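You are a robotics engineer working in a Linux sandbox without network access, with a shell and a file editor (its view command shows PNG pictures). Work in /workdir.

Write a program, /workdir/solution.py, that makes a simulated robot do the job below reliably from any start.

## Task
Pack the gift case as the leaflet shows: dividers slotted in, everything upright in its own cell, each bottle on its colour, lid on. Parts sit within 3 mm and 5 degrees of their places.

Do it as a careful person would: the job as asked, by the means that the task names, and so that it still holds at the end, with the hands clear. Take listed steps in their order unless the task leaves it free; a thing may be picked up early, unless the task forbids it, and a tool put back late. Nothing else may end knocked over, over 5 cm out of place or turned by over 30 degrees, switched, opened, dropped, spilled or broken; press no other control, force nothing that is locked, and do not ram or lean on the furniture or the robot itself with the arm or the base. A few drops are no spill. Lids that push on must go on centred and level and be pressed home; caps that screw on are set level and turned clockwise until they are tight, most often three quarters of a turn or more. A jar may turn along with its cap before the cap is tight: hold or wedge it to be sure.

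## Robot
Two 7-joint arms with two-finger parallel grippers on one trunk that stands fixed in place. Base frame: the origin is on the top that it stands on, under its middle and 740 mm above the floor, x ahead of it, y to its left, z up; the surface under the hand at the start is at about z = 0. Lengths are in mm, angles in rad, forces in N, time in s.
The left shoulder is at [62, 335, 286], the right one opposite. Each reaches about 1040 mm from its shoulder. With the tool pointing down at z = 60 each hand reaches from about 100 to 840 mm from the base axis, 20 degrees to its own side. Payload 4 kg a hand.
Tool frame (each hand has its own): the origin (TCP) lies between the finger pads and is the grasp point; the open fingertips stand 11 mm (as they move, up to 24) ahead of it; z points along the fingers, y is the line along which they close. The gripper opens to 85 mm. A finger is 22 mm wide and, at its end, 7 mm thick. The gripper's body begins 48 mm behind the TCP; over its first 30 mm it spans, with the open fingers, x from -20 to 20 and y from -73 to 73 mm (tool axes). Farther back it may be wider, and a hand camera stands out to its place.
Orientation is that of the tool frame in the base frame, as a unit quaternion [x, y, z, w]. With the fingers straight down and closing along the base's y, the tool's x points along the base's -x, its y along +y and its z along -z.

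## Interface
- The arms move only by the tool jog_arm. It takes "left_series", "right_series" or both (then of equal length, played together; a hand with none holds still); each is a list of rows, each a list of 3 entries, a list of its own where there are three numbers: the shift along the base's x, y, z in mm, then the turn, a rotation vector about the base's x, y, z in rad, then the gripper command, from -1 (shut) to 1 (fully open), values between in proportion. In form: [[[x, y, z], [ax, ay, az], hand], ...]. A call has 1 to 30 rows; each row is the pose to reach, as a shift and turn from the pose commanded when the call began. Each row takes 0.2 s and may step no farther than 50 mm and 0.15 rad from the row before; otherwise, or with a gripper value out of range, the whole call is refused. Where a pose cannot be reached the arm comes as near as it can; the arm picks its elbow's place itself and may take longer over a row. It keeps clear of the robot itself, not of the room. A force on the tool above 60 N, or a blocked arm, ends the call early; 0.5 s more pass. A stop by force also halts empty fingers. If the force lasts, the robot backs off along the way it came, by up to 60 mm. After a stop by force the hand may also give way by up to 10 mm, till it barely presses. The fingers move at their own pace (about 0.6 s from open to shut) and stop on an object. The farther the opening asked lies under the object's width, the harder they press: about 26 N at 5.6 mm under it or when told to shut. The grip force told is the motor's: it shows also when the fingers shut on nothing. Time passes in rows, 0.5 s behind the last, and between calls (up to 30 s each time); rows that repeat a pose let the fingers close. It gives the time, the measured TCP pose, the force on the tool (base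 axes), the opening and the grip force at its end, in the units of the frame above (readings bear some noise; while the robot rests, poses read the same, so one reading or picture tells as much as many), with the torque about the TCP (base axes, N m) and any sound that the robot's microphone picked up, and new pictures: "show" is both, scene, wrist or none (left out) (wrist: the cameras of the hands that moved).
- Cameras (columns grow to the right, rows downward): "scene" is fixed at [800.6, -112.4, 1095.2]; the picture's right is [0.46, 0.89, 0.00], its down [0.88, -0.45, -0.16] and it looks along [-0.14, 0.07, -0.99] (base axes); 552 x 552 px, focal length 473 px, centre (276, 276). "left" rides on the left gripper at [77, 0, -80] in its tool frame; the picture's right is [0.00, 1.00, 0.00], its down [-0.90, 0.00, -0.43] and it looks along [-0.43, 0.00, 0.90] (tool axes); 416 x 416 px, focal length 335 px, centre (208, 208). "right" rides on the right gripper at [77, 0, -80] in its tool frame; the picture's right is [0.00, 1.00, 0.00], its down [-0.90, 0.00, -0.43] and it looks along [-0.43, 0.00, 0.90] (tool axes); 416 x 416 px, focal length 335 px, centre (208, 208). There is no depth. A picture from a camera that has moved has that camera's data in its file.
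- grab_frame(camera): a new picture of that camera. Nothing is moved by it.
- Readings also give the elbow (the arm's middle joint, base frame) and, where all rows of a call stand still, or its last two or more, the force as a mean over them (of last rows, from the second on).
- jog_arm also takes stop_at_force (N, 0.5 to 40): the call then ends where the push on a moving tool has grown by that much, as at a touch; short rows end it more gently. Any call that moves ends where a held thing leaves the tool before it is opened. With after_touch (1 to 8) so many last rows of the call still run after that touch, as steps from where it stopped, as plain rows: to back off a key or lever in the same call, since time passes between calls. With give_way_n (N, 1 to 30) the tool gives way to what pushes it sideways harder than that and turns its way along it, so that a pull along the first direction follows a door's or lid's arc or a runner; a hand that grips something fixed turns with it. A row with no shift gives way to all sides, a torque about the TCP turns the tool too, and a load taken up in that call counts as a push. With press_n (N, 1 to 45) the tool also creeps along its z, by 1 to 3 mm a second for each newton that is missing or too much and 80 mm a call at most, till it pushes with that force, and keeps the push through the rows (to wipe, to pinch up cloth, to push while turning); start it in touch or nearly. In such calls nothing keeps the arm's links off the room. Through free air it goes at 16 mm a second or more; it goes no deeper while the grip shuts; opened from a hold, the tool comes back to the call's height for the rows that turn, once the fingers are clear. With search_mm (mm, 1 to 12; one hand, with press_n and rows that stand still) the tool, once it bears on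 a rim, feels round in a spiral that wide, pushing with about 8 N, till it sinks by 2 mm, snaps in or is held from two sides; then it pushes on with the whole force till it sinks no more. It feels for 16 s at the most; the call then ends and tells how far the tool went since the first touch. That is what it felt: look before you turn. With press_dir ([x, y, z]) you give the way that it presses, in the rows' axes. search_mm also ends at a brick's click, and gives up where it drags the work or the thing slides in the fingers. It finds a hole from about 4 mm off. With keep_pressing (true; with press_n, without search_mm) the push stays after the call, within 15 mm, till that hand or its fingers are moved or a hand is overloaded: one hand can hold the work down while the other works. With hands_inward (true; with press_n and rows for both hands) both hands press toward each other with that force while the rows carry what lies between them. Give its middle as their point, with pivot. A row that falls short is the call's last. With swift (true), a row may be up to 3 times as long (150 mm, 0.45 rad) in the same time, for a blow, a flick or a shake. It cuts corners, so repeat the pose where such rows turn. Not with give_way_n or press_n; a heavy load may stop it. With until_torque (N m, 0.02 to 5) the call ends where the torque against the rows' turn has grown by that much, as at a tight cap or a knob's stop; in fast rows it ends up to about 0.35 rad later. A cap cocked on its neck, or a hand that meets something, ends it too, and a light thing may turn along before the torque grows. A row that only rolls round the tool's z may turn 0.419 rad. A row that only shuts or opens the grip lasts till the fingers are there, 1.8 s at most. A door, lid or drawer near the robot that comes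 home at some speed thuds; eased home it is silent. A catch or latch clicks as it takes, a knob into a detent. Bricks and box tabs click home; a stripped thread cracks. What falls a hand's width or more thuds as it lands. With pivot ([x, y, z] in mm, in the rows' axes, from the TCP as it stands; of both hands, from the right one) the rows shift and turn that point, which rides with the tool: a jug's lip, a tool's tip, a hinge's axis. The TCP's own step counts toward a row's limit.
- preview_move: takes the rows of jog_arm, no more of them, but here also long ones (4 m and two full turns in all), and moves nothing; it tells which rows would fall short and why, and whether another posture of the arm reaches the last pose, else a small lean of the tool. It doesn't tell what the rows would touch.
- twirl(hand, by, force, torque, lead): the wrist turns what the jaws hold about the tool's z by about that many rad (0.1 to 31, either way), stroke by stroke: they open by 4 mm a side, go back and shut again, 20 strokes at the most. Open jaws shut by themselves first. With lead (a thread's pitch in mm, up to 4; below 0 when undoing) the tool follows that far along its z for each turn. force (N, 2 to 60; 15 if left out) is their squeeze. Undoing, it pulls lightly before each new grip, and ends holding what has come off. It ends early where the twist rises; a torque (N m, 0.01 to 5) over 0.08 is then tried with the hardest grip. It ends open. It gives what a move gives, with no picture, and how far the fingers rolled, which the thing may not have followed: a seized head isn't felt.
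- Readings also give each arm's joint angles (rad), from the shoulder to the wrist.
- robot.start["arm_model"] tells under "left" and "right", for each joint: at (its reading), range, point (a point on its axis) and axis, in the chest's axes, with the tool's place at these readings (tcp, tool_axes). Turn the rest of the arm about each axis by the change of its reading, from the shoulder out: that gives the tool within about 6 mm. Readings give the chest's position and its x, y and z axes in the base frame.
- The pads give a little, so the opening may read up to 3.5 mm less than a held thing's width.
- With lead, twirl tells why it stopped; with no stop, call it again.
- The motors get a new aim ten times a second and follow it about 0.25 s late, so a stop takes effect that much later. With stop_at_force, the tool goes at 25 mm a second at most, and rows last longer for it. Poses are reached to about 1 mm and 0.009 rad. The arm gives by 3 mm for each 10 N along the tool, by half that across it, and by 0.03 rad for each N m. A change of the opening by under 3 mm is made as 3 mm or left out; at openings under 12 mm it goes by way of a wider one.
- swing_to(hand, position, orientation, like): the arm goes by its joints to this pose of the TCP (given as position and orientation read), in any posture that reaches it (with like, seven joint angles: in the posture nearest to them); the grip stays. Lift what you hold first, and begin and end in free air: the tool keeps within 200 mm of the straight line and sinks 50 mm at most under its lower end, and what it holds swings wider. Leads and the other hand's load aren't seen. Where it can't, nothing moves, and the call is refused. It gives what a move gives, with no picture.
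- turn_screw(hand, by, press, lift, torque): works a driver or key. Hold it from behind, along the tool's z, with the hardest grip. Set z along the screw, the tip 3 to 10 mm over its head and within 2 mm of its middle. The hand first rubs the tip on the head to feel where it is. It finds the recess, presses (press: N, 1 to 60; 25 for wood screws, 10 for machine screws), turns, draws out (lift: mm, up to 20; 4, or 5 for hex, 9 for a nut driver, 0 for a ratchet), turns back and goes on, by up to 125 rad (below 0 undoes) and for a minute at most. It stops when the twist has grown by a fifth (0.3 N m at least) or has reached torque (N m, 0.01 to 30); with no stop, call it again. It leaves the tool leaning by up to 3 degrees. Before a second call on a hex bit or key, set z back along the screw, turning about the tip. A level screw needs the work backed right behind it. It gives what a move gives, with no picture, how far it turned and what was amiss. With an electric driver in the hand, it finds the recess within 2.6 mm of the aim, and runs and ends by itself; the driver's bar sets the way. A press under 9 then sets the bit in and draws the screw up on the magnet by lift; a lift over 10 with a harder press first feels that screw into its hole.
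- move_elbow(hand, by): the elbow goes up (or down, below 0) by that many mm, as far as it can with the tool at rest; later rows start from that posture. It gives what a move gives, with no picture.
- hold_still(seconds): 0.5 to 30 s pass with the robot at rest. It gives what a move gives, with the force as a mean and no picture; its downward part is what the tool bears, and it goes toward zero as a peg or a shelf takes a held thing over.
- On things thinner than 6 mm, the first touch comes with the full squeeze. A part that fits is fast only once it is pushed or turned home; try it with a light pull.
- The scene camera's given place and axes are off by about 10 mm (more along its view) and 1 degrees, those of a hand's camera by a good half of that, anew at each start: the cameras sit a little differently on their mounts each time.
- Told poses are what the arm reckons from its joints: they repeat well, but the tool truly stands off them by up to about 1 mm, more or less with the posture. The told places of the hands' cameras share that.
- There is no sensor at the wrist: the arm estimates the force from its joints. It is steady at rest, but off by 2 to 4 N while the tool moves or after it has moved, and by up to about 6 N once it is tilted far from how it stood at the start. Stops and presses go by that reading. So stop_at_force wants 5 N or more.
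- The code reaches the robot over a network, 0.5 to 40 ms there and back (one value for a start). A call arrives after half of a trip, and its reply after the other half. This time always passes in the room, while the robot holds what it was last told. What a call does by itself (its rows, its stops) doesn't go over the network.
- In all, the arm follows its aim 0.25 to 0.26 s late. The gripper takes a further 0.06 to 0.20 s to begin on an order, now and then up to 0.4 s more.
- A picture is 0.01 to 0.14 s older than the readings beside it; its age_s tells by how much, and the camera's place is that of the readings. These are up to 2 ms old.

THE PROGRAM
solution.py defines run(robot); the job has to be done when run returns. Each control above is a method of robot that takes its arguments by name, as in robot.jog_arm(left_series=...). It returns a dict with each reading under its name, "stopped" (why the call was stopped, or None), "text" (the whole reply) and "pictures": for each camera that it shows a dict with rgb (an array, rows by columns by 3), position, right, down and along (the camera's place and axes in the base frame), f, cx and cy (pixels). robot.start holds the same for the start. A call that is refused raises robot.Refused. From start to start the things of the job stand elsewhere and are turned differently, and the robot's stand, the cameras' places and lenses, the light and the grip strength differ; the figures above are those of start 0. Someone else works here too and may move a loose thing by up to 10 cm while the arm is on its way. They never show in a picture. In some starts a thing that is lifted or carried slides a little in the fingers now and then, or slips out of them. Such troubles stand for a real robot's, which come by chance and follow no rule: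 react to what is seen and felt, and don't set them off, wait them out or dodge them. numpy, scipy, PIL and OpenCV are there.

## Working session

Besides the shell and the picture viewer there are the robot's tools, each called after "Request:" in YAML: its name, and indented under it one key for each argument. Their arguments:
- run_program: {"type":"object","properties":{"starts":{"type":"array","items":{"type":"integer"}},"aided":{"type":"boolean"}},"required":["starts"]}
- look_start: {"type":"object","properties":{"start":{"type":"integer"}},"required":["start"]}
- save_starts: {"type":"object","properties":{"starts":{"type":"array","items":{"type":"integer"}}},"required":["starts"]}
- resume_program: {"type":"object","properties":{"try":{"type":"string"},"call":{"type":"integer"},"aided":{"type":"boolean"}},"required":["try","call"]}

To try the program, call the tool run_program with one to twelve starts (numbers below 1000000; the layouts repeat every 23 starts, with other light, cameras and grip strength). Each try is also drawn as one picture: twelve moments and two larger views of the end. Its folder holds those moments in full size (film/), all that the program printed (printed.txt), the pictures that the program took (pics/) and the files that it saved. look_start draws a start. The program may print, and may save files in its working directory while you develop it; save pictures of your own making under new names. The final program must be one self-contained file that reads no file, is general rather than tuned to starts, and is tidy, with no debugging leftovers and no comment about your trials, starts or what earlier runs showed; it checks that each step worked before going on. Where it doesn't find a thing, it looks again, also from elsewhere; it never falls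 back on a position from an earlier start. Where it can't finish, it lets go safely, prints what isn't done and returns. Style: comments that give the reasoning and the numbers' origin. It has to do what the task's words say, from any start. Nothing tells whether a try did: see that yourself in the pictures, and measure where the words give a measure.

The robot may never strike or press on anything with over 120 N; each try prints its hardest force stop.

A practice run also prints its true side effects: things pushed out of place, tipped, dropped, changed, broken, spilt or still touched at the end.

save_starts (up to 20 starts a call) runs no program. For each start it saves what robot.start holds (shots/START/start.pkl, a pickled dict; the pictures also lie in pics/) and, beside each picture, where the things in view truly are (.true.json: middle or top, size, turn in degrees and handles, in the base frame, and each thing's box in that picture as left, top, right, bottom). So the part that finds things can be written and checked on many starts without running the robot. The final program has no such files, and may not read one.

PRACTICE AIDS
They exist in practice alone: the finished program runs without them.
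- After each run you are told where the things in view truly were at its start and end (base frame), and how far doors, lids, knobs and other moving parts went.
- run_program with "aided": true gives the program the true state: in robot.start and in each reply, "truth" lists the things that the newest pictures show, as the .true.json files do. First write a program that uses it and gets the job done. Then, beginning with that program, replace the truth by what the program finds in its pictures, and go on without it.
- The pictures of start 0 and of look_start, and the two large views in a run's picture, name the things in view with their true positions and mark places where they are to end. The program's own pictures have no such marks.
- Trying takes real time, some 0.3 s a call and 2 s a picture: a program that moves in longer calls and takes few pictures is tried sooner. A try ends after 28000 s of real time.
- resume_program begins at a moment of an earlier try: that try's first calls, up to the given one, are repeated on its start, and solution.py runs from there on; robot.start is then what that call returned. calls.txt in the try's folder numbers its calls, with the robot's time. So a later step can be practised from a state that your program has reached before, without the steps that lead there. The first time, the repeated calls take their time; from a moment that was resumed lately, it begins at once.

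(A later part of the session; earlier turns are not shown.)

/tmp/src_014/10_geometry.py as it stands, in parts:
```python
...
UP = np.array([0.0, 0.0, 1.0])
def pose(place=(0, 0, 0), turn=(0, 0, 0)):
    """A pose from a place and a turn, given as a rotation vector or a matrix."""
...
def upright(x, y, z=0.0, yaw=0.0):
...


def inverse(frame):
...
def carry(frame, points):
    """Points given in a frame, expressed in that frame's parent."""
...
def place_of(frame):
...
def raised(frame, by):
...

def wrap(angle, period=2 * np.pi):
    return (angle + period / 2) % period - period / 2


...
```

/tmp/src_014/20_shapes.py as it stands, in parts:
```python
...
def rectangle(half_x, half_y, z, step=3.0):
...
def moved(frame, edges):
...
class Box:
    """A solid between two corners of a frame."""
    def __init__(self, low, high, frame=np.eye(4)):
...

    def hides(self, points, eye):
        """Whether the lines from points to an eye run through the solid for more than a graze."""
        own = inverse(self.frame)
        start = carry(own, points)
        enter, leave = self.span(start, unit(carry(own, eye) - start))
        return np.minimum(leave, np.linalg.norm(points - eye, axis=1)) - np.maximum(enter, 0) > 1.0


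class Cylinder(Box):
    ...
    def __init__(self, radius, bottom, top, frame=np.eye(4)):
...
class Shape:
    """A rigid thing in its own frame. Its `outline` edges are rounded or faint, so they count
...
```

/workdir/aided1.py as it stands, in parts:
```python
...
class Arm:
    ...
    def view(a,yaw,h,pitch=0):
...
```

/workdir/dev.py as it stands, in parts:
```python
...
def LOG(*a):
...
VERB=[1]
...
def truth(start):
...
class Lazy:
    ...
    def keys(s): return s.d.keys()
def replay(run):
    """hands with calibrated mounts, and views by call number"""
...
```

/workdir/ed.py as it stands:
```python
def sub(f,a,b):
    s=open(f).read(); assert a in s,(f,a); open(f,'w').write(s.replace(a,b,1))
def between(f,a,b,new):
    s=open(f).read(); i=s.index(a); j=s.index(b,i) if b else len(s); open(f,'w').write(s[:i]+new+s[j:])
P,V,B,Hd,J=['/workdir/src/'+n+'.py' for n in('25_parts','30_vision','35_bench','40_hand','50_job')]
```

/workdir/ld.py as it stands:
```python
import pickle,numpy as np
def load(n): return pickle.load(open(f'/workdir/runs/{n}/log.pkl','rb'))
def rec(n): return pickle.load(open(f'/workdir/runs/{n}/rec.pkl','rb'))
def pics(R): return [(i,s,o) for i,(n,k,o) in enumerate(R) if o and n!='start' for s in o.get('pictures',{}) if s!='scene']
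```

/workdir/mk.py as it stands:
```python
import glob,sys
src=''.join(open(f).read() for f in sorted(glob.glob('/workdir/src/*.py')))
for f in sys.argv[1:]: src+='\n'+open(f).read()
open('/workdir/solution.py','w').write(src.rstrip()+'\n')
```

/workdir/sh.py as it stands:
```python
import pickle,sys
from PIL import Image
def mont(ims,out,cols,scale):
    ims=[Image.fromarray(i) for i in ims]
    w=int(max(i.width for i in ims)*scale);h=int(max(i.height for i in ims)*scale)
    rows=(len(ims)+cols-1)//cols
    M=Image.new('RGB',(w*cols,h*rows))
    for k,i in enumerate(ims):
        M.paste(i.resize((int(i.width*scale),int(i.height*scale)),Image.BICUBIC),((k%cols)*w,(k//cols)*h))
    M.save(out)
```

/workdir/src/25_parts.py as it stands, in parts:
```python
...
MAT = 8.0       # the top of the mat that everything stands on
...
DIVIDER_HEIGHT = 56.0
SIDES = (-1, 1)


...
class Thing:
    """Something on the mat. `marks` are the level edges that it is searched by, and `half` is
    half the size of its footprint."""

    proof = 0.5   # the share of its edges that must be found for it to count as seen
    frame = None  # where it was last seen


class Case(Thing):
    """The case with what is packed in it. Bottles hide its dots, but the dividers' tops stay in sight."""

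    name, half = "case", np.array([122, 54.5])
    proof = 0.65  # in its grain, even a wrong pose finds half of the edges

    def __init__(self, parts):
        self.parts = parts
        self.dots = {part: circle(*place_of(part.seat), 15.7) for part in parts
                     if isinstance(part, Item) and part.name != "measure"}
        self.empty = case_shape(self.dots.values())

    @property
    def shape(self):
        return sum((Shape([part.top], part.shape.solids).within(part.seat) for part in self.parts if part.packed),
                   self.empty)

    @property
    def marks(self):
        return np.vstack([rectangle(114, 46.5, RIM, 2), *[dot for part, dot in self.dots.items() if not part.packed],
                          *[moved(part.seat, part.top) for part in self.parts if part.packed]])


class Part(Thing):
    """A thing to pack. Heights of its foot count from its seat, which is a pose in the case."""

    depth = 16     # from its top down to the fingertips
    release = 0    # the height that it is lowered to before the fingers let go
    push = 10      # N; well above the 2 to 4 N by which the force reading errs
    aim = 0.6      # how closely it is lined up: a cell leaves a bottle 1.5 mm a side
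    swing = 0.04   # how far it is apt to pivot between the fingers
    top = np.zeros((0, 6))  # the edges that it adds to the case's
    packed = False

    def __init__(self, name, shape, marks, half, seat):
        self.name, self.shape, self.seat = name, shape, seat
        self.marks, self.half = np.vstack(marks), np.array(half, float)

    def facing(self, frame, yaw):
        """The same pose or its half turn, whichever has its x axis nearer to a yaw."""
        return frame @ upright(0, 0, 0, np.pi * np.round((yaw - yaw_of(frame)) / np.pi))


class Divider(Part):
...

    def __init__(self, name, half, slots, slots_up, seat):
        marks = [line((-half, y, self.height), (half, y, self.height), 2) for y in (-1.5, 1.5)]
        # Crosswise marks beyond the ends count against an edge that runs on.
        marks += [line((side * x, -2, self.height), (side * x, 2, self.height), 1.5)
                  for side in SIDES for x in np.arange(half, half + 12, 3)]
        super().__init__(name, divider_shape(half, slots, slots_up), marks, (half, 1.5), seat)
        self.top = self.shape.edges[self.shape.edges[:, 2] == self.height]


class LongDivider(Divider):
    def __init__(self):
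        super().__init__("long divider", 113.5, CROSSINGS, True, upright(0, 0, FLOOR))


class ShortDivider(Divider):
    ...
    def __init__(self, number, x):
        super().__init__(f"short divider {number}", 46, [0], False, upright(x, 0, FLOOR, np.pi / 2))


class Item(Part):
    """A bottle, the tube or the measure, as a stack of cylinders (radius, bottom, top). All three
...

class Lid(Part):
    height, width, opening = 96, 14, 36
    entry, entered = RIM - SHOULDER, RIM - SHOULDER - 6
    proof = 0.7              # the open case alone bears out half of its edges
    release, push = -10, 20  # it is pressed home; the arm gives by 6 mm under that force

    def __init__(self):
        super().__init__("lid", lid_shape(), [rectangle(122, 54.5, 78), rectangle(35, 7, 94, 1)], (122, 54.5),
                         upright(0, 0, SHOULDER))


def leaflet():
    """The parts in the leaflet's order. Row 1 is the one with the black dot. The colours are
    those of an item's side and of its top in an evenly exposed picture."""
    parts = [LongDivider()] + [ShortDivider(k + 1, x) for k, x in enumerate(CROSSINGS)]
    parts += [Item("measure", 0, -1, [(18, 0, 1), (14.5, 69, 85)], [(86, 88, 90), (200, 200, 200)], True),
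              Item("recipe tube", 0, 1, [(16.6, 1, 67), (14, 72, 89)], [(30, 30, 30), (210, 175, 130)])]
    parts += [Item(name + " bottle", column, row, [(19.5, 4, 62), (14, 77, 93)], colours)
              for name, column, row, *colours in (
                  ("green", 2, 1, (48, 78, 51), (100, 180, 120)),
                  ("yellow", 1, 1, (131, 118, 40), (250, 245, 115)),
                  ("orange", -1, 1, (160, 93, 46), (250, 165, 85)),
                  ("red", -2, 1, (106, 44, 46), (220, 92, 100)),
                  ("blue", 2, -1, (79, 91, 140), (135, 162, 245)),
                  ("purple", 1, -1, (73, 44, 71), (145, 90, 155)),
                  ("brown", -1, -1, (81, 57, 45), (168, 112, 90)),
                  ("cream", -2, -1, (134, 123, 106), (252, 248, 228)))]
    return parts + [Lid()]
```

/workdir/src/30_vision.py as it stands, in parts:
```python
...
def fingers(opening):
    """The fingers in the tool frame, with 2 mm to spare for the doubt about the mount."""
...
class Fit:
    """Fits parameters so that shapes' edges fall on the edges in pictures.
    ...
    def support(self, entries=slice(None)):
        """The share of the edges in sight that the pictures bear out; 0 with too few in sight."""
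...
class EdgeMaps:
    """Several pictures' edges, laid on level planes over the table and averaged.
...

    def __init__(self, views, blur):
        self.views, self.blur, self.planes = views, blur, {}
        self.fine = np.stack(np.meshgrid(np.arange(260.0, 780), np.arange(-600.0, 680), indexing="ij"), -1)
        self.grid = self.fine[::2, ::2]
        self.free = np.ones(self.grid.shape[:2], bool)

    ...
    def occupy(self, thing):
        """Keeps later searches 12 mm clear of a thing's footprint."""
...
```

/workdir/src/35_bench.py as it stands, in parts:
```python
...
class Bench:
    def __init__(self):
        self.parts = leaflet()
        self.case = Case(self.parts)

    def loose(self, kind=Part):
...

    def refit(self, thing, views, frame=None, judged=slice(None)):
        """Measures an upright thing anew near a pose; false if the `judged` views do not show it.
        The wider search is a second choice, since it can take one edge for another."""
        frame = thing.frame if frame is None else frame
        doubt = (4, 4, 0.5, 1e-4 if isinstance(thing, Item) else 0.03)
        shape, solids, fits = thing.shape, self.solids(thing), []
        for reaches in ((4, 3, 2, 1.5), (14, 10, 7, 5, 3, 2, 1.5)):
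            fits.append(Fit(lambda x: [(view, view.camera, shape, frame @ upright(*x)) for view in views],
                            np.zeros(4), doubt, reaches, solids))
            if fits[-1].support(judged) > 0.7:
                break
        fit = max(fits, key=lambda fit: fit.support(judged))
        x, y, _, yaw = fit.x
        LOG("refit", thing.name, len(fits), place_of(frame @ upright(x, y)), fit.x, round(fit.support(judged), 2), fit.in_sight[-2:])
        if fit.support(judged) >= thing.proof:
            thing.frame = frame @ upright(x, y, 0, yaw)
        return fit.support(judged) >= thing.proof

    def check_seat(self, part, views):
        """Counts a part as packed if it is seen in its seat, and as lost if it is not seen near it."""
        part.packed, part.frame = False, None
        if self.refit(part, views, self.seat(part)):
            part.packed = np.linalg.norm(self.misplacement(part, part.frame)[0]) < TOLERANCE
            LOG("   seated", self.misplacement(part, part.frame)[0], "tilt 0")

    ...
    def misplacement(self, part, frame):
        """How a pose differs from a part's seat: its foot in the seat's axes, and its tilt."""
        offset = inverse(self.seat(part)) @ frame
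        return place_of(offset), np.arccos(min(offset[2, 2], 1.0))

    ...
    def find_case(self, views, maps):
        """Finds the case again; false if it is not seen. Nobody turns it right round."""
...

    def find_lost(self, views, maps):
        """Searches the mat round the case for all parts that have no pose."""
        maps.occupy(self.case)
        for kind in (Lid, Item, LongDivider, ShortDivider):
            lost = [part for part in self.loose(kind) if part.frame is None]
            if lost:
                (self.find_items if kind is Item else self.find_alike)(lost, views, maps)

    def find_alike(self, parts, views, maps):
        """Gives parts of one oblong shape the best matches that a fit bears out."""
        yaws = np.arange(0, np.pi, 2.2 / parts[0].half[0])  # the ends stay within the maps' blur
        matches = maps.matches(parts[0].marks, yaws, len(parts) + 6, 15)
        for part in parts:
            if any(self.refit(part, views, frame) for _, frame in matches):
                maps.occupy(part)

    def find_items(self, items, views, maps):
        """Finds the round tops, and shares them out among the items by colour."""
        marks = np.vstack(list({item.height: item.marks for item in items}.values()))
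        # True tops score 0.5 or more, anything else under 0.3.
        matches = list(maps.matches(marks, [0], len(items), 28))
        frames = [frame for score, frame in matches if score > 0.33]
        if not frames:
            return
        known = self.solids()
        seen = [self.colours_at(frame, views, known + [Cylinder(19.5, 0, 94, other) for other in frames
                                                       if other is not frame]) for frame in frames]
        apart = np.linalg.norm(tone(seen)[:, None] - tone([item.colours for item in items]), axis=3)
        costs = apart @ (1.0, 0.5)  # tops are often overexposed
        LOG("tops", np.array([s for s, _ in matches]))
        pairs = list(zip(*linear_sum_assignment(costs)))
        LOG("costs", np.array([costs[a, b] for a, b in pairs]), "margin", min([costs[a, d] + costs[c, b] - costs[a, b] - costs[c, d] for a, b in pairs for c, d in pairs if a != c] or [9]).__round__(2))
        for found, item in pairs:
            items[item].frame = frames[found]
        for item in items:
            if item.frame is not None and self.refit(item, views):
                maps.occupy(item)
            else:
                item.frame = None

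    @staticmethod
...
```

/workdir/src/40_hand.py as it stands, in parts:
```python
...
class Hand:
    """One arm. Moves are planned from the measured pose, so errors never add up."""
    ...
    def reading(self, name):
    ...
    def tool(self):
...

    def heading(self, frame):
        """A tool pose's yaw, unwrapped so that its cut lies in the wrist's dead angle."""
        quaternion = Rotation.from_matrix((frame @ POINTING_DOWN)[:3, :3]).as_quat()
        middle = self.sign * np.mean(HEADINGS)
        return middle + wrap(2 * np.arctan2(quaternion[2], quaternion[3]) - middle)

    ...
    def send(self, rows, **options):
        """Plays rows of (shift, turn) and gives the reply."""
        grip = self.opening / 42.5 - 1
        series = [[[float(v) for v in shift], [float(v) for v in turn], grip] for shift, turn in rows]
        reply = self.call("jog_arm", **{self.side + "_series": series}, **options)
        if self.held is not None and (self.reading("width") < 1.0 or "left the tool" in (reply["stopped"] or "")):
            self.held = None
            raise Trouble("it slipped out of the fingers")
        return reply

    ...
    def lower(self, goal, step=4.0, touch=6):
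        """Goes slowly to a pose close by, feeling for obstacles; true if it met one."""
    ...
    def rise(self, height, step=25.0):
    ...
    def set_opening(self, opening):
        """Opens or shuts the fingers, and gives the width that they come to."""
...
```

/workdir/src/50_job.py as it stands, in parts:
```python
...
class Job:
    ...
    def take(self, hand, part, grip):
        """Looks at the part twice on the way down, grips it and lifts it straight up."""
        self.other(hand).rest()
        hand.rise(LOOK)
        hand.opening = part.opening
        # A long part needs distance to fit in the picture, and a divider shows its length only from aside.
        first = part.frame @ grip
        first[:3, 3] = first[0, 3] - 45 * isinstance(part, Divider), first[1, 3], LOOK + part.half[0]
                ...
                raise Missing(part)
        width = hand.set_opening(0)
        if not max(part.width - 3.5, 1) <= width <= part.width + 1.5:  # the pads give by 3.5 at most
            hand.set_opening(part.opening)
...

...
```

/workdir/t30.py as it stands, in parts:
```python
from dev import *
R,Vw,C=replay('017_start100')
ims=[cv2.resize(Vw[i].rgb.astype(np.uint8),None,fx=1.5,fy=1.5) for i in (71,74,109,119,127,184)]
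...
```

```bash
cd /workdir; ls runs | tail -3
cp -r src /tmp/src_017; python - <<'E'
from ed import *
sub(P,"""    swing = 0.04 ""","""    squeeze = 0    # the opening asked for in order to hold it
    swing = 0.04 """)
sub(P,"""class Lid(Part):""","""class Tube(Item):
    \"\"\"Card and cork, which the full grip would crush.\"\"\"

    squeeze = Item.width - 2.5  # about 7 N


class Lid(Part):""")
sub(P,"""Item("recipe tube",""","""Tube("recipe tube",""")
sub(Hd,"""        if self.held is not None and (self.reading("width") < 1.0 or "left the tool" in (reply["stopped"] or "")):""",
"""        if self.held is not None and (self.empty or "left the tool" in (reply["stopped"] or "")):""")
sub(Hd,"""    def heading(self, frame):""","""    @property
    def empty(self):
        \"\"\"The fingers meet each other, or nothing: the motor idles at under 1 N.\"\"\"
        return self.reading("width") < 1 or self.reading("grip_force") < 2

    def heading(self, frame):""")
sub(J,"""        width = hand.set_opening(0)
        if not max(part.width - 3.5, 1) <= width <= part.width + 1.5:""","""        width = hand.set_opening(part.squeeze)
        if hand.empty or not -3.5 <= width - part.width <= 1.5:""")
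E
python - <<'E'
import pickle
R=pickle.load(open('/workdir/runs/017_start103/rec.pkl','rb'))
m=R[0][2]['arm_model']['right']
print(m if len(str(m))<2500 else str(m)[:2500])
E
```

```text
017_start52
017_start64
018_start102
{'at': [-0.1953, 0.30718, -0.80233, 1.55264, 0.22358, 1.37567, 2.51415], 'range': [[-3.05433, 3.05433], [-2.19911, 2.19911], [-3.05433, 3.05433], [0.03491, 2.53073], [-3.05433, 3.05433], [-2.04204, 2.04204], [-3.05433, 3.05433]], 'point': [[60.0, -330.0, -128.3], [59.0, -335.3, 0.0], [120.1, -353.9, 200.6], [179.1, -361.0, 402.5], [341.3, -235.9, 363.7], [425.4, -174.7, 343.3], [425.4, -174.5, 175.8]], 'axis': [[0.0, 0.0, 1.0], [0.1941, 0.981, 0.0], [-0.2966, 0.0587, -0.9532], [-0.5375, 0.8148, 0.2174], [-0.7947, -0.5756, 0.1928], [-0.5867, 0.8098, -0.0002], [-0.0009, -0.0004, 1.0]], 'slides': [False, False, False, False, False, False, False], 'tcp': [425.6, -174.5, 33.8], 'tool_axes': [[-1.0, 0.0005, -0.0009], [0.0005, 1.0, 0.0004], [0.0009, 0.0004, -1.0]]}
```

```bash
cd /workdir
cat > t33.py <<'E'
from dev import *
import json
from PIL import Image
ims=[]
for s in range(23):
    im=np.array(Image.open(f'shots/{s}/pics/000_scene.png').convert('RGB')); c=json.load(open(f'shots/{s}/pics/000_scene.json'))
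    T=truth(s); L=[t for t in T if t['name']=='long divider'][0]['centre']; D=[t for t in T if 'lid' in t['name']][0]
    if s==0: print(c.keys())
    print(s,L[:2],np.array(D['centre'][:2])-L[:2],D['yaw'],end=' | ')
    g=np.stack(np.meshgrid(L[0]+np.arange(-300,240,2.),L[1]+np.arange(-360,200,2.),indexing='ij'),-1); P=np.dstack([g,np.zeros(g.shape[:2])])-np.array(c['position'])
    A=np.array([c['right'],c['down'],c['along']]).T; l=P@A; u=(l[...,:2]/l[...,2:]*c['f']+[c['cx'],c['cy']]).astype(np.float32)
    r=cv2.remap(im,u,None,cv2.INTER_LINEAR); cv2.rectangle(r,((360-215-55)//2,(300-20-122)//2),((360-215+55)//2,(300-20+122)//2),(255,0,0),1); ims.append(r)
mont(ims,'v/a.png',6,1)
E
python t33.py
```

```text
dict_keys(['position', 'right', 'down', 'along', 'f', 'cx', 'cy', 'age_s'])
0 [560.0, -320.0] [-110.    0.] 90.0 | 1 [560.0, -270.0] [-110.    0.] 90.0 | 2 [560.0, -270.0] [-124.  -18.] -98.0 | 3 [560.0, -270.0] [-110.    0.] 90.0 | 4 [560.0, -270.0] [-110.    0.] 90.0 | 5 [560.0, -270.0] [-110.    0.] 90.0 | 6 [560.0, -370.0] [-110.    0.] 90.0 | 7 [560.0, -220.0] [-140.  -42.] -93.0 | 8 [560.0, -270.0] [-80.  16.] -84.0 | 9 [510.0, -320.0] [-110.    0.] 90.0 | 10 [560.0, -370.0] [-110.    0.] 90.0 | 11 [510.0, -220.0] [-110.    0.] 90.0 | 12 [560.0, -270.0] [-110.    0.] 90.0 | 13 [560.0, -270.0] [-96. -23.] -99.0 | 14 [560.0, -320.0] [-110.    0.] 90.0 | 15 [560.0, -270.0] [-109.  -68.] -72.0 | 16 [560.0, -270.0] [-110.    0.] 90.0 | 17 [560.0, -370.0] [-110.    0.] 90.0 | 18 [510.0, -170.0] [-110.    0.] 90.0 | 19 [560.0, -270.0] [-110.    0.] 90.0 | 20 [560.0, -270.0] [-110.    0.] 90.0 | 21 [560.0, -270.0] [-110.    0.] 90.0 | 22 [510.0, -320.0] [-110.    0.] 90.0 | 
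```

View /workdir/v/a.png

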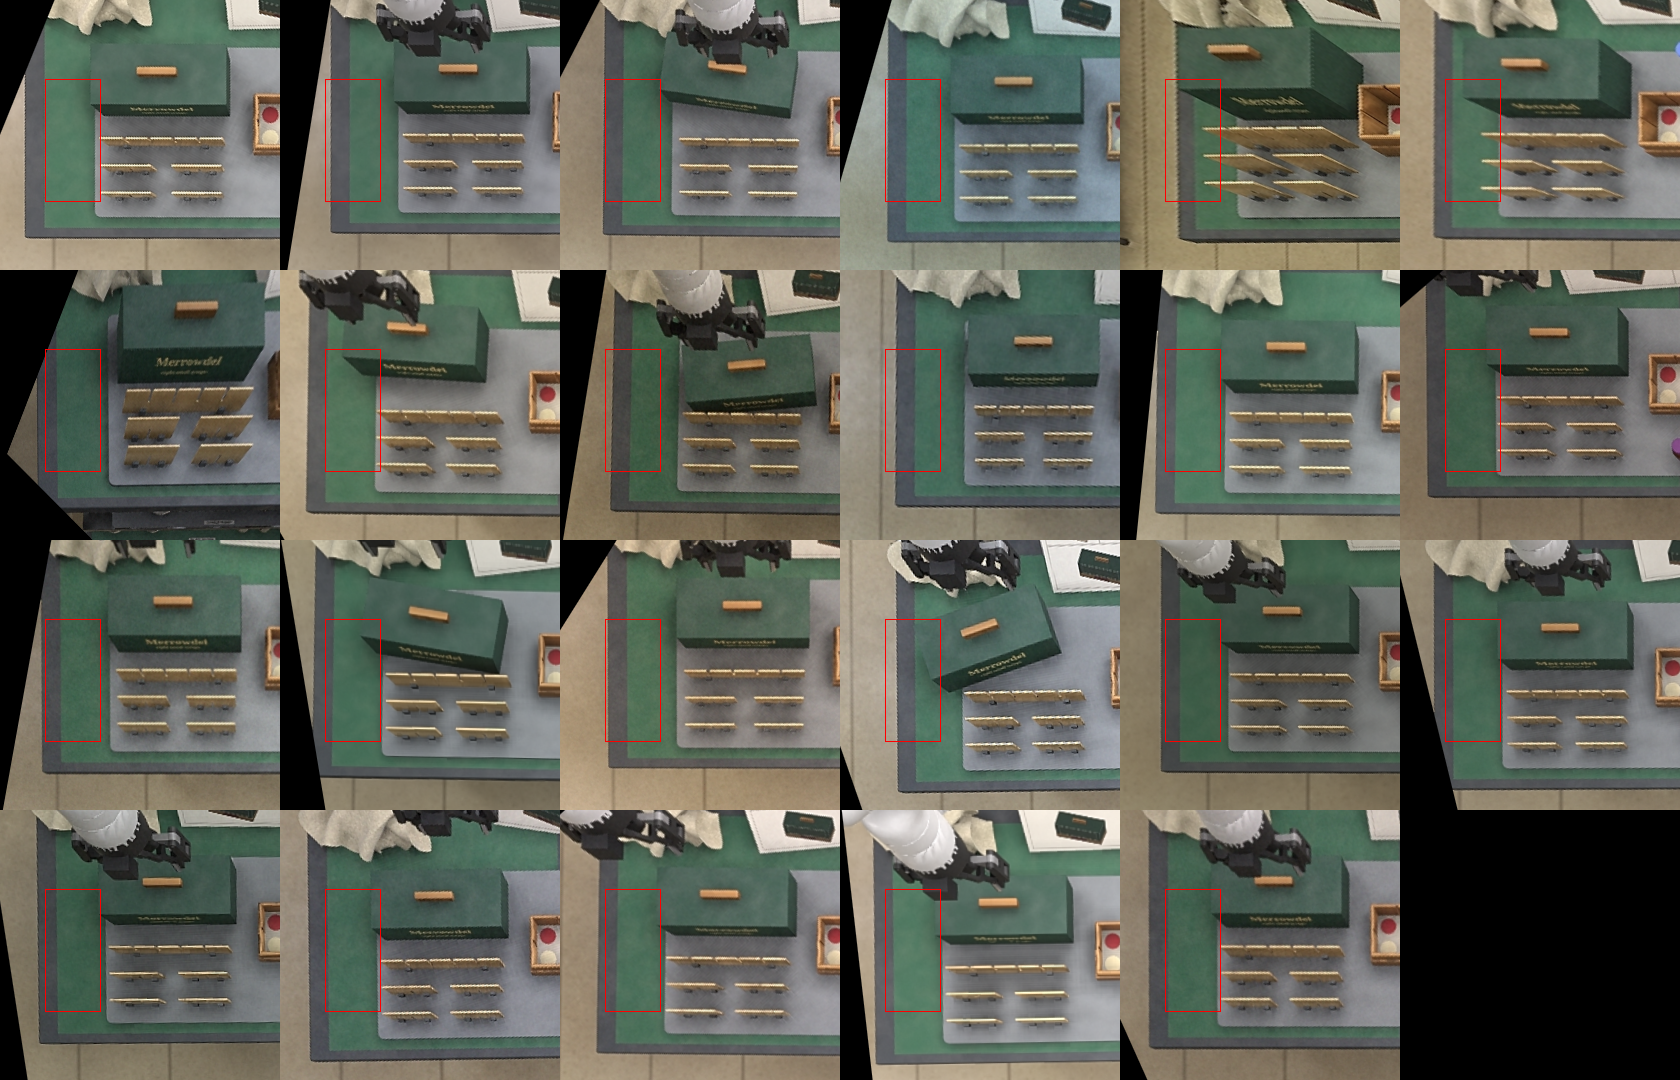

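```bash
cd /workdir; cat > t34.py <<'E'
from dev import *
R,Vw,C=replay('017_start103')
def blocks(L,W,Hh,g,along):
    E=[];S=[]
    for a in (-along,along):
        for s in SIDES:
            f=pose((a,s*(g+W/2),0)); E+=[moved(f,rectangle(L/2,W/2,z,1.5)) for z in (0,Hh)]; S.append(Box((-L/2,-W/2,0),(L/2,W/2,Hh),f))
    return Shape(E,S)
views=[Vw[i] for i in (332,334,336,342,344,346)]
for name,fr,al in (('short',upright(610,-155,8,np.pi/2),25),('short',upright(560,-155,8,np.pi/2),25),('long',upright(510,-220,8,np.pi/2),68)):
    best=[]
    for L in (8,10,12):
      for W in (5,6,7,8):
        for Hh in (12,14,16):
          for a in np.arange(-3,4,3)+al:
            sh=blocks(L,W,Hh,2,a)
            f=Fit(lambda x:[(v,v.camera,sh,fr@upright(*x)) for v in views],np.zeros(4),(2,2,.5,.01),(3,2,1.5))
            best.append((round(f.support(),2),L,W,Hh,a,f.x))
    best.sort(key=lambda b:-b[0]); print(name,*best[:4],sep='\n')
E
time python t34.py
```

```text
short
(np.float64(0.9), 12, 6, 12, np.int64(25), array([ 0.06, -0.32,  0.75, -0.  ]))
(np.float64(0.88), 12, 6, 14, np.int64(25), array([-0.05, -0.07,  0.01, -0.  ]))
(np.float64(0.85), 10, 6, 12, np.int64(25), array([-0.65, -0.42,  0.41,  0.  ]))
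(np.float64(0.85), 10, 6, 14, np.int64(25), array([-0.75, -0.22, -0.42,  0.  ]))
short
(np.float64(0.9), 12, 5, 12, np.int64(25), array([ 0.05, -0.01,  0.83,  0.  ]))
(np.float64(0.89), 12, 6, 12, np.int64(25), array([-0.02, -0.03,  1.06,  0.  ]))
(np.float64(0.88), 12, 5, 14, np.int64(25), array([-0.07, -0.04,  0.35,  0.  ]))
(np.float64(0.88), 12, 6, 14, np.int64(25), array([-0.13,  0.07,  0.56, -0.  ]))
long
(np.float64(0.54), 8, 5, 16, np.int64(71), array([ 1.76, -0.24, -0.42,  0.  ]))
(np.float64(0.52), 8, 5, 14, np.int64(71), array([1.99, 0.01, 0.23, 0.  ]))
(np.float64(0.52), 8, 6, 14, np.int64(71), array([ 1.95, -0.36,  0.31,  0.01]))
(np.float64(0.52), 8, 6, 16, np.int64(71), array([ 1.75, -0.55, -0.32,  0.01]))
real	0m13.543s
user	0m13.585s
sys	0m0.083s
```

```bash
cd /workdir; sed -i "s/for name,fr,al in ((.*),('long',upright(510,-220,8,np.pi\/2),68)):/for name,fr,al in (('long',upright(510,-220,8,np.pi\/2),76),):/" t34.py; python t34.py; cat > e5.py <<'E'

def run(robot):
    r=dict(robot.start); h=Hand(robot,'right',r); h.opening=14
    h.lower(raised(h.tool,-13))
    print(h.set_opening(0)); h.held=np.eye(4)
    try: h.rise(h.tool[2,3]+117)
    except Trouble as t: print(t,place_of(h.tool))
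E
python mk.py e5.py devwrap.py
```

```text
long
(np.float64(0.67), 12, 6, 12, np.int64(76), array([-0.79, -0.17,  0.53,  0.  ]))
(np.float64(0.67), 12, 6, 14, np.int64(76), array([-1.06, -0.33,  0.03,  0.  ]))
(np.float64(0.65), 12, 6, 14, np.int64(73), array([ 1.84, -0.34,  0.2 ,  0.01]))
(np.float64(0.64), 12, 5, 14, np.int64(76), array([-1.06,  0.19,  0.03, -0.  ]))
```

Request:
resume_program:
  try: "017_start103"
  call: 302

```text
start 103: the program ran to its end; ended at 611 s after 3 calls; force stops 0; side effects: none; picture: runs/019_start103/film.png
truly, at the start (base frame, mm): long divider middle [510.0, -220.0, 36.0], turned 90.0 degrees; short divider middle [610.0, -285.0, 36.0], turned 90.0 degrees; short divider middle [610.0, -155.0, 36.0], turned 90.0 degrees; short divider middle [560.0, -285.0, 36.0], turned 90.0 degrees; short divider middle [560.0, -155.0, 36.0], turned 90.0 degrees; cherry gift bottle middle [495.0, 320.0, 55.0], turned 100.0 degrees; ginger gift bottle middle [638.0, 167.0, 55.0], turned 120.0 degrees; lemon gift bottle middle [378.0, 369.0, 55.0], turned -158.0 degrees; mint gift bottle middle [541.0, 480.0, 55.0], turned -56.0 degrees; vanilla gift bottle middle [628.0, 390.0, 55.0], turned 37.0 degrees; cinnamon gift bottle middle [349.0, 276.0, 55.0], turned 107.0 degrees; elderberry gift bottle middle [608.0, 18.0, 55.0], turned 145.0 degrees; lavender gift bottle middle [373.0, 135.0, 55.0], turned 22.0 degrees; recipe tube middle [427.0, 470.0, 53.0], turned 154.0 degrees; bar measure middle [554.0, 392.0, 51.0], turned -176.0 degrees; gift case lid middle [400.0, -220.0, 56.0], turned 90.0 degrees
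truly, at the end (base frame, mm): long divider middle [475.0, 70.0, 42.0], turned 90.0 degrees; short divider middle [475.0, 47.0, 42.0], turned -180.0 degrees; short divider middle [475.0, 2.0, 42.0], turned -180.0 degrees; short divider middle [531.0, -286.0, 24.0], turned 91.0 degrees; short divider middle [475.0, 92.0, 42.0], turned 180.0 degrees; cherry gift bottle middle [495.0, 320.0, 55.0], turned 100.0 degrees; ginger gift bottle middle [638.0, 167.0, 55.0], turned 120.0 degrees; lemon gift bottle middle [378.0, 369.0, 55.0], turned -158.0 degrees; mint gift bottle middle [541.0, 480.0, 55.0], turned -56.0 degrees; vanilla gift bottle middle [628.0, 390.0, 55.0], turned 37.0 degrees; cinnamon gift bottle middle [349.0, 276.0, 55.0], turned 107.0 degrees; elderberry gift bottle middle [608.0, 18.0, 55.0], turned 145.0 degrees; lavender gift bottle middle [373.0, 135.0, 55.0], turned 22.0 degrees; recipe tube middle [427.0, 470.0, 53.0], turned 154.0 degrees; bar measure middle [554.0, 392.0, 51.0], turned -176.0 degrees; gift case lid middle [400.0, -220.0, 56.0], turned 90.0 degrees
2.7
it slipped out of the fingers [ 560.1 -285.2  166.5]
```

```bash
cd /workdir
grep -h -E '^refit (long|short)' runs/01[3-7]*/log.txt | awk '{print}' | grep -v '14\.' | sed -E 's/.*\] ([0-9.]+) \[.*/\1/' | sort | uniq -c | tr '\n' ' '
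python - <<'E'
from ed import *
G,S='/workdir/src/10_geometry.py','/workdir/src/20_shapes.py'
sub(G,'''def wrap(''','''def backed(tool, by):
    """A tool pose, drawn back along its fingers."""
    return tool @ pose(-by * UP)


def tilt_of(frame):
    return np.arccos(np.clip(frame[2, 2], -1, 1))


def wrap(''')
sub(S,'''    def hides(self, points, eye):''','''    def distance(self, points):
        """From the nearest of some points to the box; below 0 if that point lies inside."""
        own = carry(inverse(self.frame), points)
        beyond = np.maximum(self.low - own, own - self.high)
        return (np.linalg.norm(np.maximum(beyond, 0), axis=1) + np.minimum(beyond.max(1), 0)).min()

    def hides(self, points, eye):''')
# parts
sub(P,"SIDES = (-1, 1)\n","HOLDER = 14.0   # the height of the blocks that the dividers stand between\nSIDES = (-1, 1)\n")
sub(P,'''    proof = 0.5   # the share of its edges that must be found for it to count as seen
    frame = None  # where it was last seen
''','''    proof = 0.5     # the share of its edges that must be found for it to count as seen
    frame = None    # where it was last seen
    fallen = False  # whether it then lay or leaned
''')
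sub(P,"def __init__(self, name, half, slots, slots_up, seat):","def __init__(self, name, half, slots, slots_up, blocks, seat):")
sub(P,'''        self.top = self.shape.edges[self.shape.edges[:, 2] == self.height]
''','''        self.top = self.shape.edges[self.shape.edges[:, 2] == self.height]
        self.holder = [Box((side * blocks - 6, -8, 0), (side * blocks + 6, 8, HOLDER)) for side in SIDES]
''')
sub(P,"CROSSINGS, True, upright","CROSSINGS, True, 75, upright")
sub(P,"[0], False, upright","[0], False, 25, upright")
# maps
sub(V,'''    def __init__(self, views, blur):
        self.views, self.blur, self.planes = views, blur, {}
        self.fine = np.stack(np.meshgrid(np.arange(260.0, 780), np.arange(-600.0, 680), indexing="ij"), -1)''',
'''    def __init__(self, views, blur, xs=(260, 780), ys=(-600, 680)):
        self.views, self.blur, self.planes = views, blur, {}
        self.fine = np.stack(np.meshgrid(np.arange(*xs, 1.0), np.arange(*ys, 1.0), indexing="ij"), -1)''')
# bench
sub(B,'''        self.case = Case(self.parts)
''','''        self.case, self.lid = Case(self.parts), self.parts[-1]
        self.holders = []  # they are fixed where the dividers first stand
''')
between(B,"    def refit(","    def check_seat",'''    def fit_pose(self, thing, views, frame, judged=slice(None)):
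        """Measures a thing near a pose; gives its support in the `judged` views, and the new pose.
        The wider search is a second choice, since it can take one edge for another."""
        doubt = ((4, 4, 4, 0.15, 0.08, 0.04) if thing.fallen else
                 (4, 4, 0.5, 1e-4, 1e-4, 1e-4 if isinstance(thing, Item) else 0.03))
        shape, solids, fits = thing.shape, self.solids(thing), []
        for reaches in ((4, 3, 2, 1.5), (14, 10, 7, 5, 3, 2, 1.5)):
            fits.append(Fit(lambda x: [(view, view.camera, shape, frame @ pose(x[:3], x[3:])) for view in views],
                            np.zeros(6), doubt, reaches, solids))
            if fits[-1].support(judged) > 0.7:
                break
        fit = max(fits, key=lambda fit: fit.support(judged))
        x = fit.x if thing.fallen else fit.x * (1, 1, 0, 0, 0, 1)
        LOG("refit", thing.name, len(fits), place_of(frame @ pose(x[:3])), fit.x, round(fit.support(judged), 2), fit.in_sight[-2:], fit.in_sight.sum())
        return fit.support(judged), frame @ pose(x[:3], x[3:])

    def refit(self, thing, views, frame=None, judged=slice(None), proof=0):
        """Updates a thing's pose from near where it was; false if it is not seen there."""
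        support, frame = self.fit_pose(thing, views, thing.frame if frame is None else frame, judged)
        if support < max(proof, thing.proof):
            return False
        thing.frame = frame
        return True

''')
sub(B,"        part.packed, part.frame = False, None\n","        part.packed, part.fallen, part.frame = False, False, None\n")
sub(B,"np.arccos(min(offset[2, 2], 1.0))","tilt_of(offset)")
between(B,"    def find_lost(","    def find_items",'''    def find_lost(self, views, maps):
        """Searches the mat round the case for all parts that have no pose."""
        for thing in [self.case, *self.loose()]:
            if thing.frame is not None:
                maps.occupy(thing)
        for kind in (Lid, Item, LongDivider, ShortDivider):
            lost = [part for part in self.loose(kind) if part.frame is None]
            if lost:
                (self.find_items if kind is Item else self.find_alike)(lost, views, maps)
        for part in self.loose(Divider):
            if part.frame is None:
                self.find_fallen(part, views)

    def find_alike(self, parts, views, maps):
        """Gives upright parts of one oblong shape the best matches that a fit bears out."""
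        yaws = np.arange(0, np.pi, 2.2 / parts[0].half[0])  # the ends stay within the maps' blur
        matches = maps.matches(parts[0].marks, yaws, len(parts) + 6, 15)
        for part in parts:
            part.fallen = False
            # Two short dividers in line bear out almost two thirds of the long one.
            if any(self.refit(part, views, frame, proof=0.7) for _, frame in matches):
                maps.occupy(part)

    def find_fallen(self, part, views):
        """Tries a divider at every lean, on the mat and on top of the holders, and keeps the best fit."""
        maps = EdgeMaps(views, 2.0, (340, 780), (-600, 0))
        part.fallen, found = True, []
        for roll in np.radians(np.arange(0, 106, 15)):
            for rest in (0, HOLDER):
                lowest = min(0, part.height * np.cos(roll)) - part.width / 2 * np.sin(roll)
                attitude = pose((rest - lowest) * UP, (roll, 0, 0))
                marks = moved(attitude, part.shape.edges)
                marks[:, 2] = 7 * np.round(marks[:, 2] / 7)  # so few planes do; they err by 2 mm at most
                yaws = np.arange(0, 2 * np.pi, 4 / part.half[0])
                found += [(score, frame @ attitude) for score, frame in maps.matches(marks, yaws, 2, 12)]
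        fits = [self.fit_pose(part, views, frame) for _, frame in found if self.room(part, frame) > -6]
        support, frame = max([fit for fit in fits if self.room(part, fit[1]) > -1.3],
                             key=lambda fit: fit[0], default=(0, None))
        LOG("fallen", support, frame)
        if support > 0.6:
            part.frame = frame

    def room(self, part, frame):
        """How far a part in a pose would stay from the mat and from the other things."""
        points = carry(frame, part.shape.edges[:, :3])
        return min(points[:, 2].min() - MAT, *[solid.distance(points) for solid in self.solids(part)])

''')
E
cat > t35.py <<'E'
from dev import *
def scene(run,ids,packed):
    R,Vw,C=replay(run); views=[Vw[i] for i in ids if i in Vw.keys()]
    b=Bench(); b.case.frame=upright(C[0],C[1],MAT,C[3])
    for p in b.parts[:packed]: p.packed=True
    return b,views
for run,ids,n in (('017_start103',range(305,349),4),('017_start100',range(82,124),0)):
    b,views=scene(run,ids,n); t=time.time(); VERB.clear()
    maps=EdgeMaps(views,1.2); b.find_case(views,maps); ff=b.find_fallen
    def f(p,v): VERB.append(1); t=time.time(); ff(p,v); print('time',time.time()-t)
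    b.find_fallen=f; b.find_lost(views,maps)
    for p in b.loose(Divider): print(p.name,p.fallen,None if p.frame is None else (carry(p.frame,28*UP),np.degrees(tilt_of(p.frame))))
E
python t35.py 2>&1 | cut -c1-150
```

```text
      1 0.24       1 0.28       1 0.32       3 0.33       2 0.34       3 0.38       1 0.39       1 0.41       1 0.42       1 0.44       1 0.46       1 0.48       1 0.51       1 0.55       2 0.6       1 0.61       3 0.64       1 0.65       1 0.68       1 0.7       2 0.71       1 0.72       3 0.73       4 0.74       3 0.75       4 0.76       4 0.78       5 0.79       4 0.8       4 0.81       1 0.82       6 0.84       4 0.85       7 0.86       5 0.87       9 0.88       9 0.89       7 0.9      17 0.91      17 0.92      22 0.93      29 0.94      12 0.95       5 0.96       2 0.97       7 0.98       3 0.99      19 1.0 refit short divider 4 1 [ 529.94 -499.67    4.64] [-0.11  2.32 -3.36  0.05  0.01  0.02] 0.79 [32 92] 191
refit short divider 4 1 [ 517.99 -502.76    5.41] [ 0.01 -0.76 -2.59 -0.   -0.    0.02] 0.8 [  0 100] 211
refit short divider 4 2 [ 528.78 -503.52   17.29] [-1.19 -1.55 -4.71 -0.01 -0.01  0.02] 0.64 [51 98] 266
refit short divider 4 1 [ 517.92 -503.49   16.63] [-0.05 -1.5  -5.37 -0.01 -0.    0.02] 0.76 [  0 106] 223
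refit short divider 4 2 [478.03 -56.94   4.21] [-1.97 -5.99 -2.72 -0.04 -0.03  0.01] 0.56 [0 0] 1074
refit short divider 4 2 [685.27 -46.66   7.75] [ 0.67 -0.86 -0.43 -0.02  0.01  0.02] 0.76 [0 0] 897
refit short divider 4 2 [ 679.5  -445.43   17.35] [-0.49 -5.66 -3.69 -0.08 -0.02  0.01] 0.67 [ 74 117] 270
refit short divider 4 2 [ 686.1  -424.25    6.04] [  2.22  -2.17 -16.34  -0.04  -0.12  -0.02] 0.6 [ 92 132] 319
refit short divider 4 2 [475.71 -21.6    6.52] [-0.16 -5.97  0.87 -0.11  0.05  0.03] 0.65 [0 0] 594
refit short divider 4 2 [470.16 -18.99   7.84] [ 5.87 -3.49  0.97 -0.06  0.01 -0.07] 0.67 [0 0] 629
refit short divider 4 2 [ 502.15 -284.99   24.01] [-1.01  0.74  1.02 -0.01  0.02  0.01] 0.28 [181 106] 1006
refit short divider 4 2 [476.91 -16.42  11.3 ] [  0.91  -4.35 -10.7    0.01   0.01  -0.01] 0.65 [0 0] 668
refit short divider 4 2 [476.1   -2.61  12.86] [ 0.06  3.67  1.7  -0.03  0.07  0.  ] 0.47 [0 0] 665
refit short divider 4 2 [478.99 -37.59  21.52] [-2.94  5.67 11.95 -0.02  0.05 -0.01] 0.52 [0 0] 608
refit short divider 4 2 [475.83  -5.34  21.64] [-0.19 -0.55 -1.47  0.01  0.04 -0.01] 0.66 [0 0] 925
refit short divider 4 2 [475.18 -35.65  26.96] [-1.11 -1.74  7.26 -0.06  0.01  0.01] 0.67 [0 0] 676
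refit short divider 4 1 [ 504.13 -284.29   19.37] [-0.31 10.66  1.69  0.43  0.01  0.  ] 0.76 [179 126] 1019
refit short divider 4 1 [ 559.8  -284.17   23.29] [ 0.07 15.02  1.97  0.51  0.02 -0.  ] 0.95 [172 121] 1056
refit short divider 4 2 [ 559.82 -284.16   23.58] [-1.84  0.14  0.33  0.52  0.03 -0.01] 0.94 [172 121] 1056
refit short divider 4 2 [ 503.76 -284.45   24.21] [1.55 0.91 0.24 0.53 0.01 0.  ] 0.87 [179 125] 1031
refit short divider 4 1 [ 559.82 -284.15   23.5 ] [ 0.12 14.05  1.88  0.26  0.02 -0.01] 0.94 [172 121] 1056
refit short divider 4 1 [ 503.81 -284.49   23.5 ] [-0.5  14.14  1.52  0.26  0.01  0.02] 0.86 [179 125] 1057
refit short divider 4 1 [ 559.81 -284.17   23.64] [-1.83  0.13  0.27  0.25  0.02 -0.  ] 0.95 [172 121] 1056
refit short divider 4 1 [ 503.76 -284.45   24.3 ] [ 1.55  0.88 -0.02  0.27  0.01  0.  ] 0.87 [179 125] 1006
refit short divider 4 2 [ 559.82 -284.15   23.55] [ 2.18 14.05  2.14 -0.01  0.02 -0.01] 0.94 [172 121] 1056
refit short divider 4 2 [ 503.78 -284.47   23.94] [ 7.53 14.44 -0.26  0.    0.01  0.01] 0.87 [179 125] 1056
refit short divider 4 1 [ 559.81 -284.16   23.64] [ 0.16  0.14  0.19 -0.    0.02 -0.01] 0.94 [172 121] 1056
refit short divider 4 1 [ 503.77 -284.45   24.34] [-0.45  0.84 -0.23  0.01  0.01  0.  ] 0.87 [179 125] 1006
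refit short divider 4 1 [ 559.83 -284.14   23.69] [ 0.14 -0.2   0.23 -0.26  0.02 -0.02] 0.94 [172 121] 1056
refit short divider 4 1 [ 503.79 -284.48   24.01] [-0.48  0.01 -0.22 -0.26  0.01  0.01] 0.87 [179 125] 1057
refit short divider 4 1 [ 559.8  -284.17   23.76] [ -1.86 -14.15   1.96  -0.26   0.02  -0.01] 0.95 [172 121] 1056
refit short divider 4 1 [ 503.77 -284.44   24.66] [ -0.45 -13.41   1.29  -0.25   0.01  -0.  ] 0.85 [179 125] 1006
fallen 0.9479166666666666 [[   0.01    0.01   -1.    559.81]
 [  -1.     -0.01   -0.01 -284.17]
 [  -0.01    1.      0.01   23.64]
 [   0.      0.      0.      1.  ]]
time 66.40798759460449
short divider 4 True (array([ 531.81, -284.32,   23.88]), np.float64(89.51292310325769))
refit long divider 2 [ 555.99 -547.55    6.82] [-8.01  0.37 -1.18  0.04 -0.01  0.01] 0.73 [ 39 222] 563
refit long divider 1 [ 576.12 -548.43    4.31] [ 0.12 -0.43 -3.69 -0.02 -0.01  0.01] 0.75 [ 35 215] 475
refit long divider 1 [ 568.09 -546.61   17.73] [ 0.07  1.39 -4.27  0.01 -0.01  0.01] 0.79 [ 39 228] 541
refit long divider 2 [ 557.81 -547.55   13.92] [ 1.8   0.47 -8.08 -0.01 -0.07  0.01] 0.78 [ 38 124] 310
refit long divider 1 [ 559.89 -268.69   17.65] [ 0.66  0.35  9.49 -0.01  0.01 -0.01] 0.79 [265 126] 1433
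refit long divider 2 [ 697.45 -170.2    14.49] [ 3.81  2.05  5.77 -0.01 -0.02  0.  ] 0.44 [182   0] 1178
refit long divider 1 [ 560.04 -270.3    20.91] [ 2.3  -0.37 -1.43 -0.01 -0.03  0.01] 0.91 [278 126] 1497
refit long divider 2 [ 560.23 -270.28   29.17] [-9.71  2.07  6.47  0.04 -0.02  0.  ] 0.87 [281 113] 1505
refit long divider 2 [ 617.48 -272.2    11.65] [-1.95 15.79 -5.77  0.5   0.04 -0.07] 0.39 [250 123] 1157
refit long divider 2 [ 638.89 -256.51    4.54] [-1.48 -1.32 -4.1   0.01 -0.01 -0.01] 0.4 [247 110] 1158
refit long divider 2 [ 616.17 -270.58   23.61] [-0.37 12.42 -6.17  0.42  0.02 -0.04] 0.37 [241 115] 1105
refit long divider 2 [ 616.12 -264.15   23.5 ] [-5.94 12.47 -6.34  0.43  0.   -0.02] 0.34 [233 111] 1149
refit long divider 2 [ 696.95 -265.74    7.73] [ 1.71 -3.11  1.23 -0.04 -0.02  0.  ] 0.4 [232 115] 930
refit long divider 2 [ 696.79 -274.51    8.24] [-1.52 -2.84  1.68 -0.06  0.01 -0.01] 0.38 [225 106] 791
refit long divider 2 [ 562.34 -269.36   27.95] [ 0.66  4.62  2.29  0.2  -0.03  0.02] 0.39 [209  95] 1457
refit long divider 2 [ 692.37 -271.16   22.29] [ 3.12 -3.14  2.04 -0.13 -0.01 -0.  ] 0.55 [301 130] 977
refit long divider 2 [ 616.3  -273.5    11.28] [ 3.57  4.85 -4.43  0.33 -0.01  0.01] 0.44 [306 164] 1800
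refit long divider 2 [ 616.87 -294.74    8.75] [ 0.81  2.95 -6.22  0.37  0.01 -0.04] 0.48 [302 187] 1708
refit long divider 2 [ 562.19 -268.4    21.12] [-0.4  -1.98 -0.93 -0.03  0.01 -0.03] 0.4 [215  97] 1427
refit long divider 2 [ 612.51 -267.21   26.53] [ 0.81  3.54  0.34  0.13 -0.01  0.02] 0.36 [200 110] 1092
refit long divider 2 [ 616.37 -273.59   11.36] [ 1.59  1.94  0.16  0.07 -0.    0.01] 0.45 [307 164] 1805
refit long divider 2 [ 616.94 -294.73    8.58] [-1.26 -0.59 -1.15  0.12  0.01 -0.04] 0.48 [302 188] 1707
refit long divider 2 [ 616.82 -273.85   13.66] [ 3.88 -8.73 -5.22  0.12 -0.    0.01] 0.46 [319 163] 1842
refit long divider 2 [ 617.5  -285.46   21.  ] [ 3.5  -1.46 -3.98  0.22 -0.01  0.05] 0.45 [327 172] 1810
refit long divider 2 [ 617.27 -294.8     6.56] [ 0.79 -2.94  0.74 -0.08 -0.   -0.01] 0.48 [301 191] 1704
refit long divider 2 [ 583.21 -408.43    6.93] [ 0.79 -2.57 -0.43 -0.16  0.01 -0.01] 0.58 [233 277] 1088
refit long divider 2 [ 616.83 -273.84   13.56] [ 1.85 -9.94 -0.82 -0.14 -0.    0.01] 0.47 [320 163] 1844
refit long divider 2 [ 561.44 -272.6    21.98] [-2.62 -1.52  1.4   0.04 -0.01 -0.03] 0.54 [339 164] 1919
refit long divider 2 [ 561.42 -274.06   21.16] [-2.05 -2.85  0.13 -0.12 -0.01 -0.01] 0.55 [334 166] 1899
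refit long divider 2 [ 561.56 -295.57   17.34] [ 2.44 -6.48  1.31 -0.11  0.    0.05] 0.53 [315 188] 1764
refit long divider 2 [ 561.43 -272.4    22.16] [ -4.42 -14.9    5.41  -0.22  -0.01  -0.03] 0.55 [339 159] 1916
refit long divider 2 [ 561.57 -279.66   33.69] [ 0.32 -3.7   2.62 -0.02 -0.01 -0.01] 0.48 [340 166] 1938
fallen 0.9064796259185037 [[   0.01    0.97   -0.25  560.04]
 [  -1.      0.02    0.02 -270.3 ]
 [   0.03    0.25    0.97   20.91]
 [   0.      0.      0.      1.  ]]
time 125.82717490196228
long divider True (array([ 553.  , -269.62,   48.  ]), np.float64(14.622917562066123))
short divider 1 False (array([ 609.09, -334.01,   36.  ]), np.float64(1.2074182697257333e-06))
short divider 2 False (array([ 608.95, -204.21,   36.  ]), np.float64(1.2074182697257333e-06))
short divider 3 False (array([ 658.77, -204.26,   36.  ]), np.float64(1.2074182697257333e-06))
short divider 4 False (array([ 658.92, -334.06,   36.  ]), np.float64(1.2074182697257333e-06))
```

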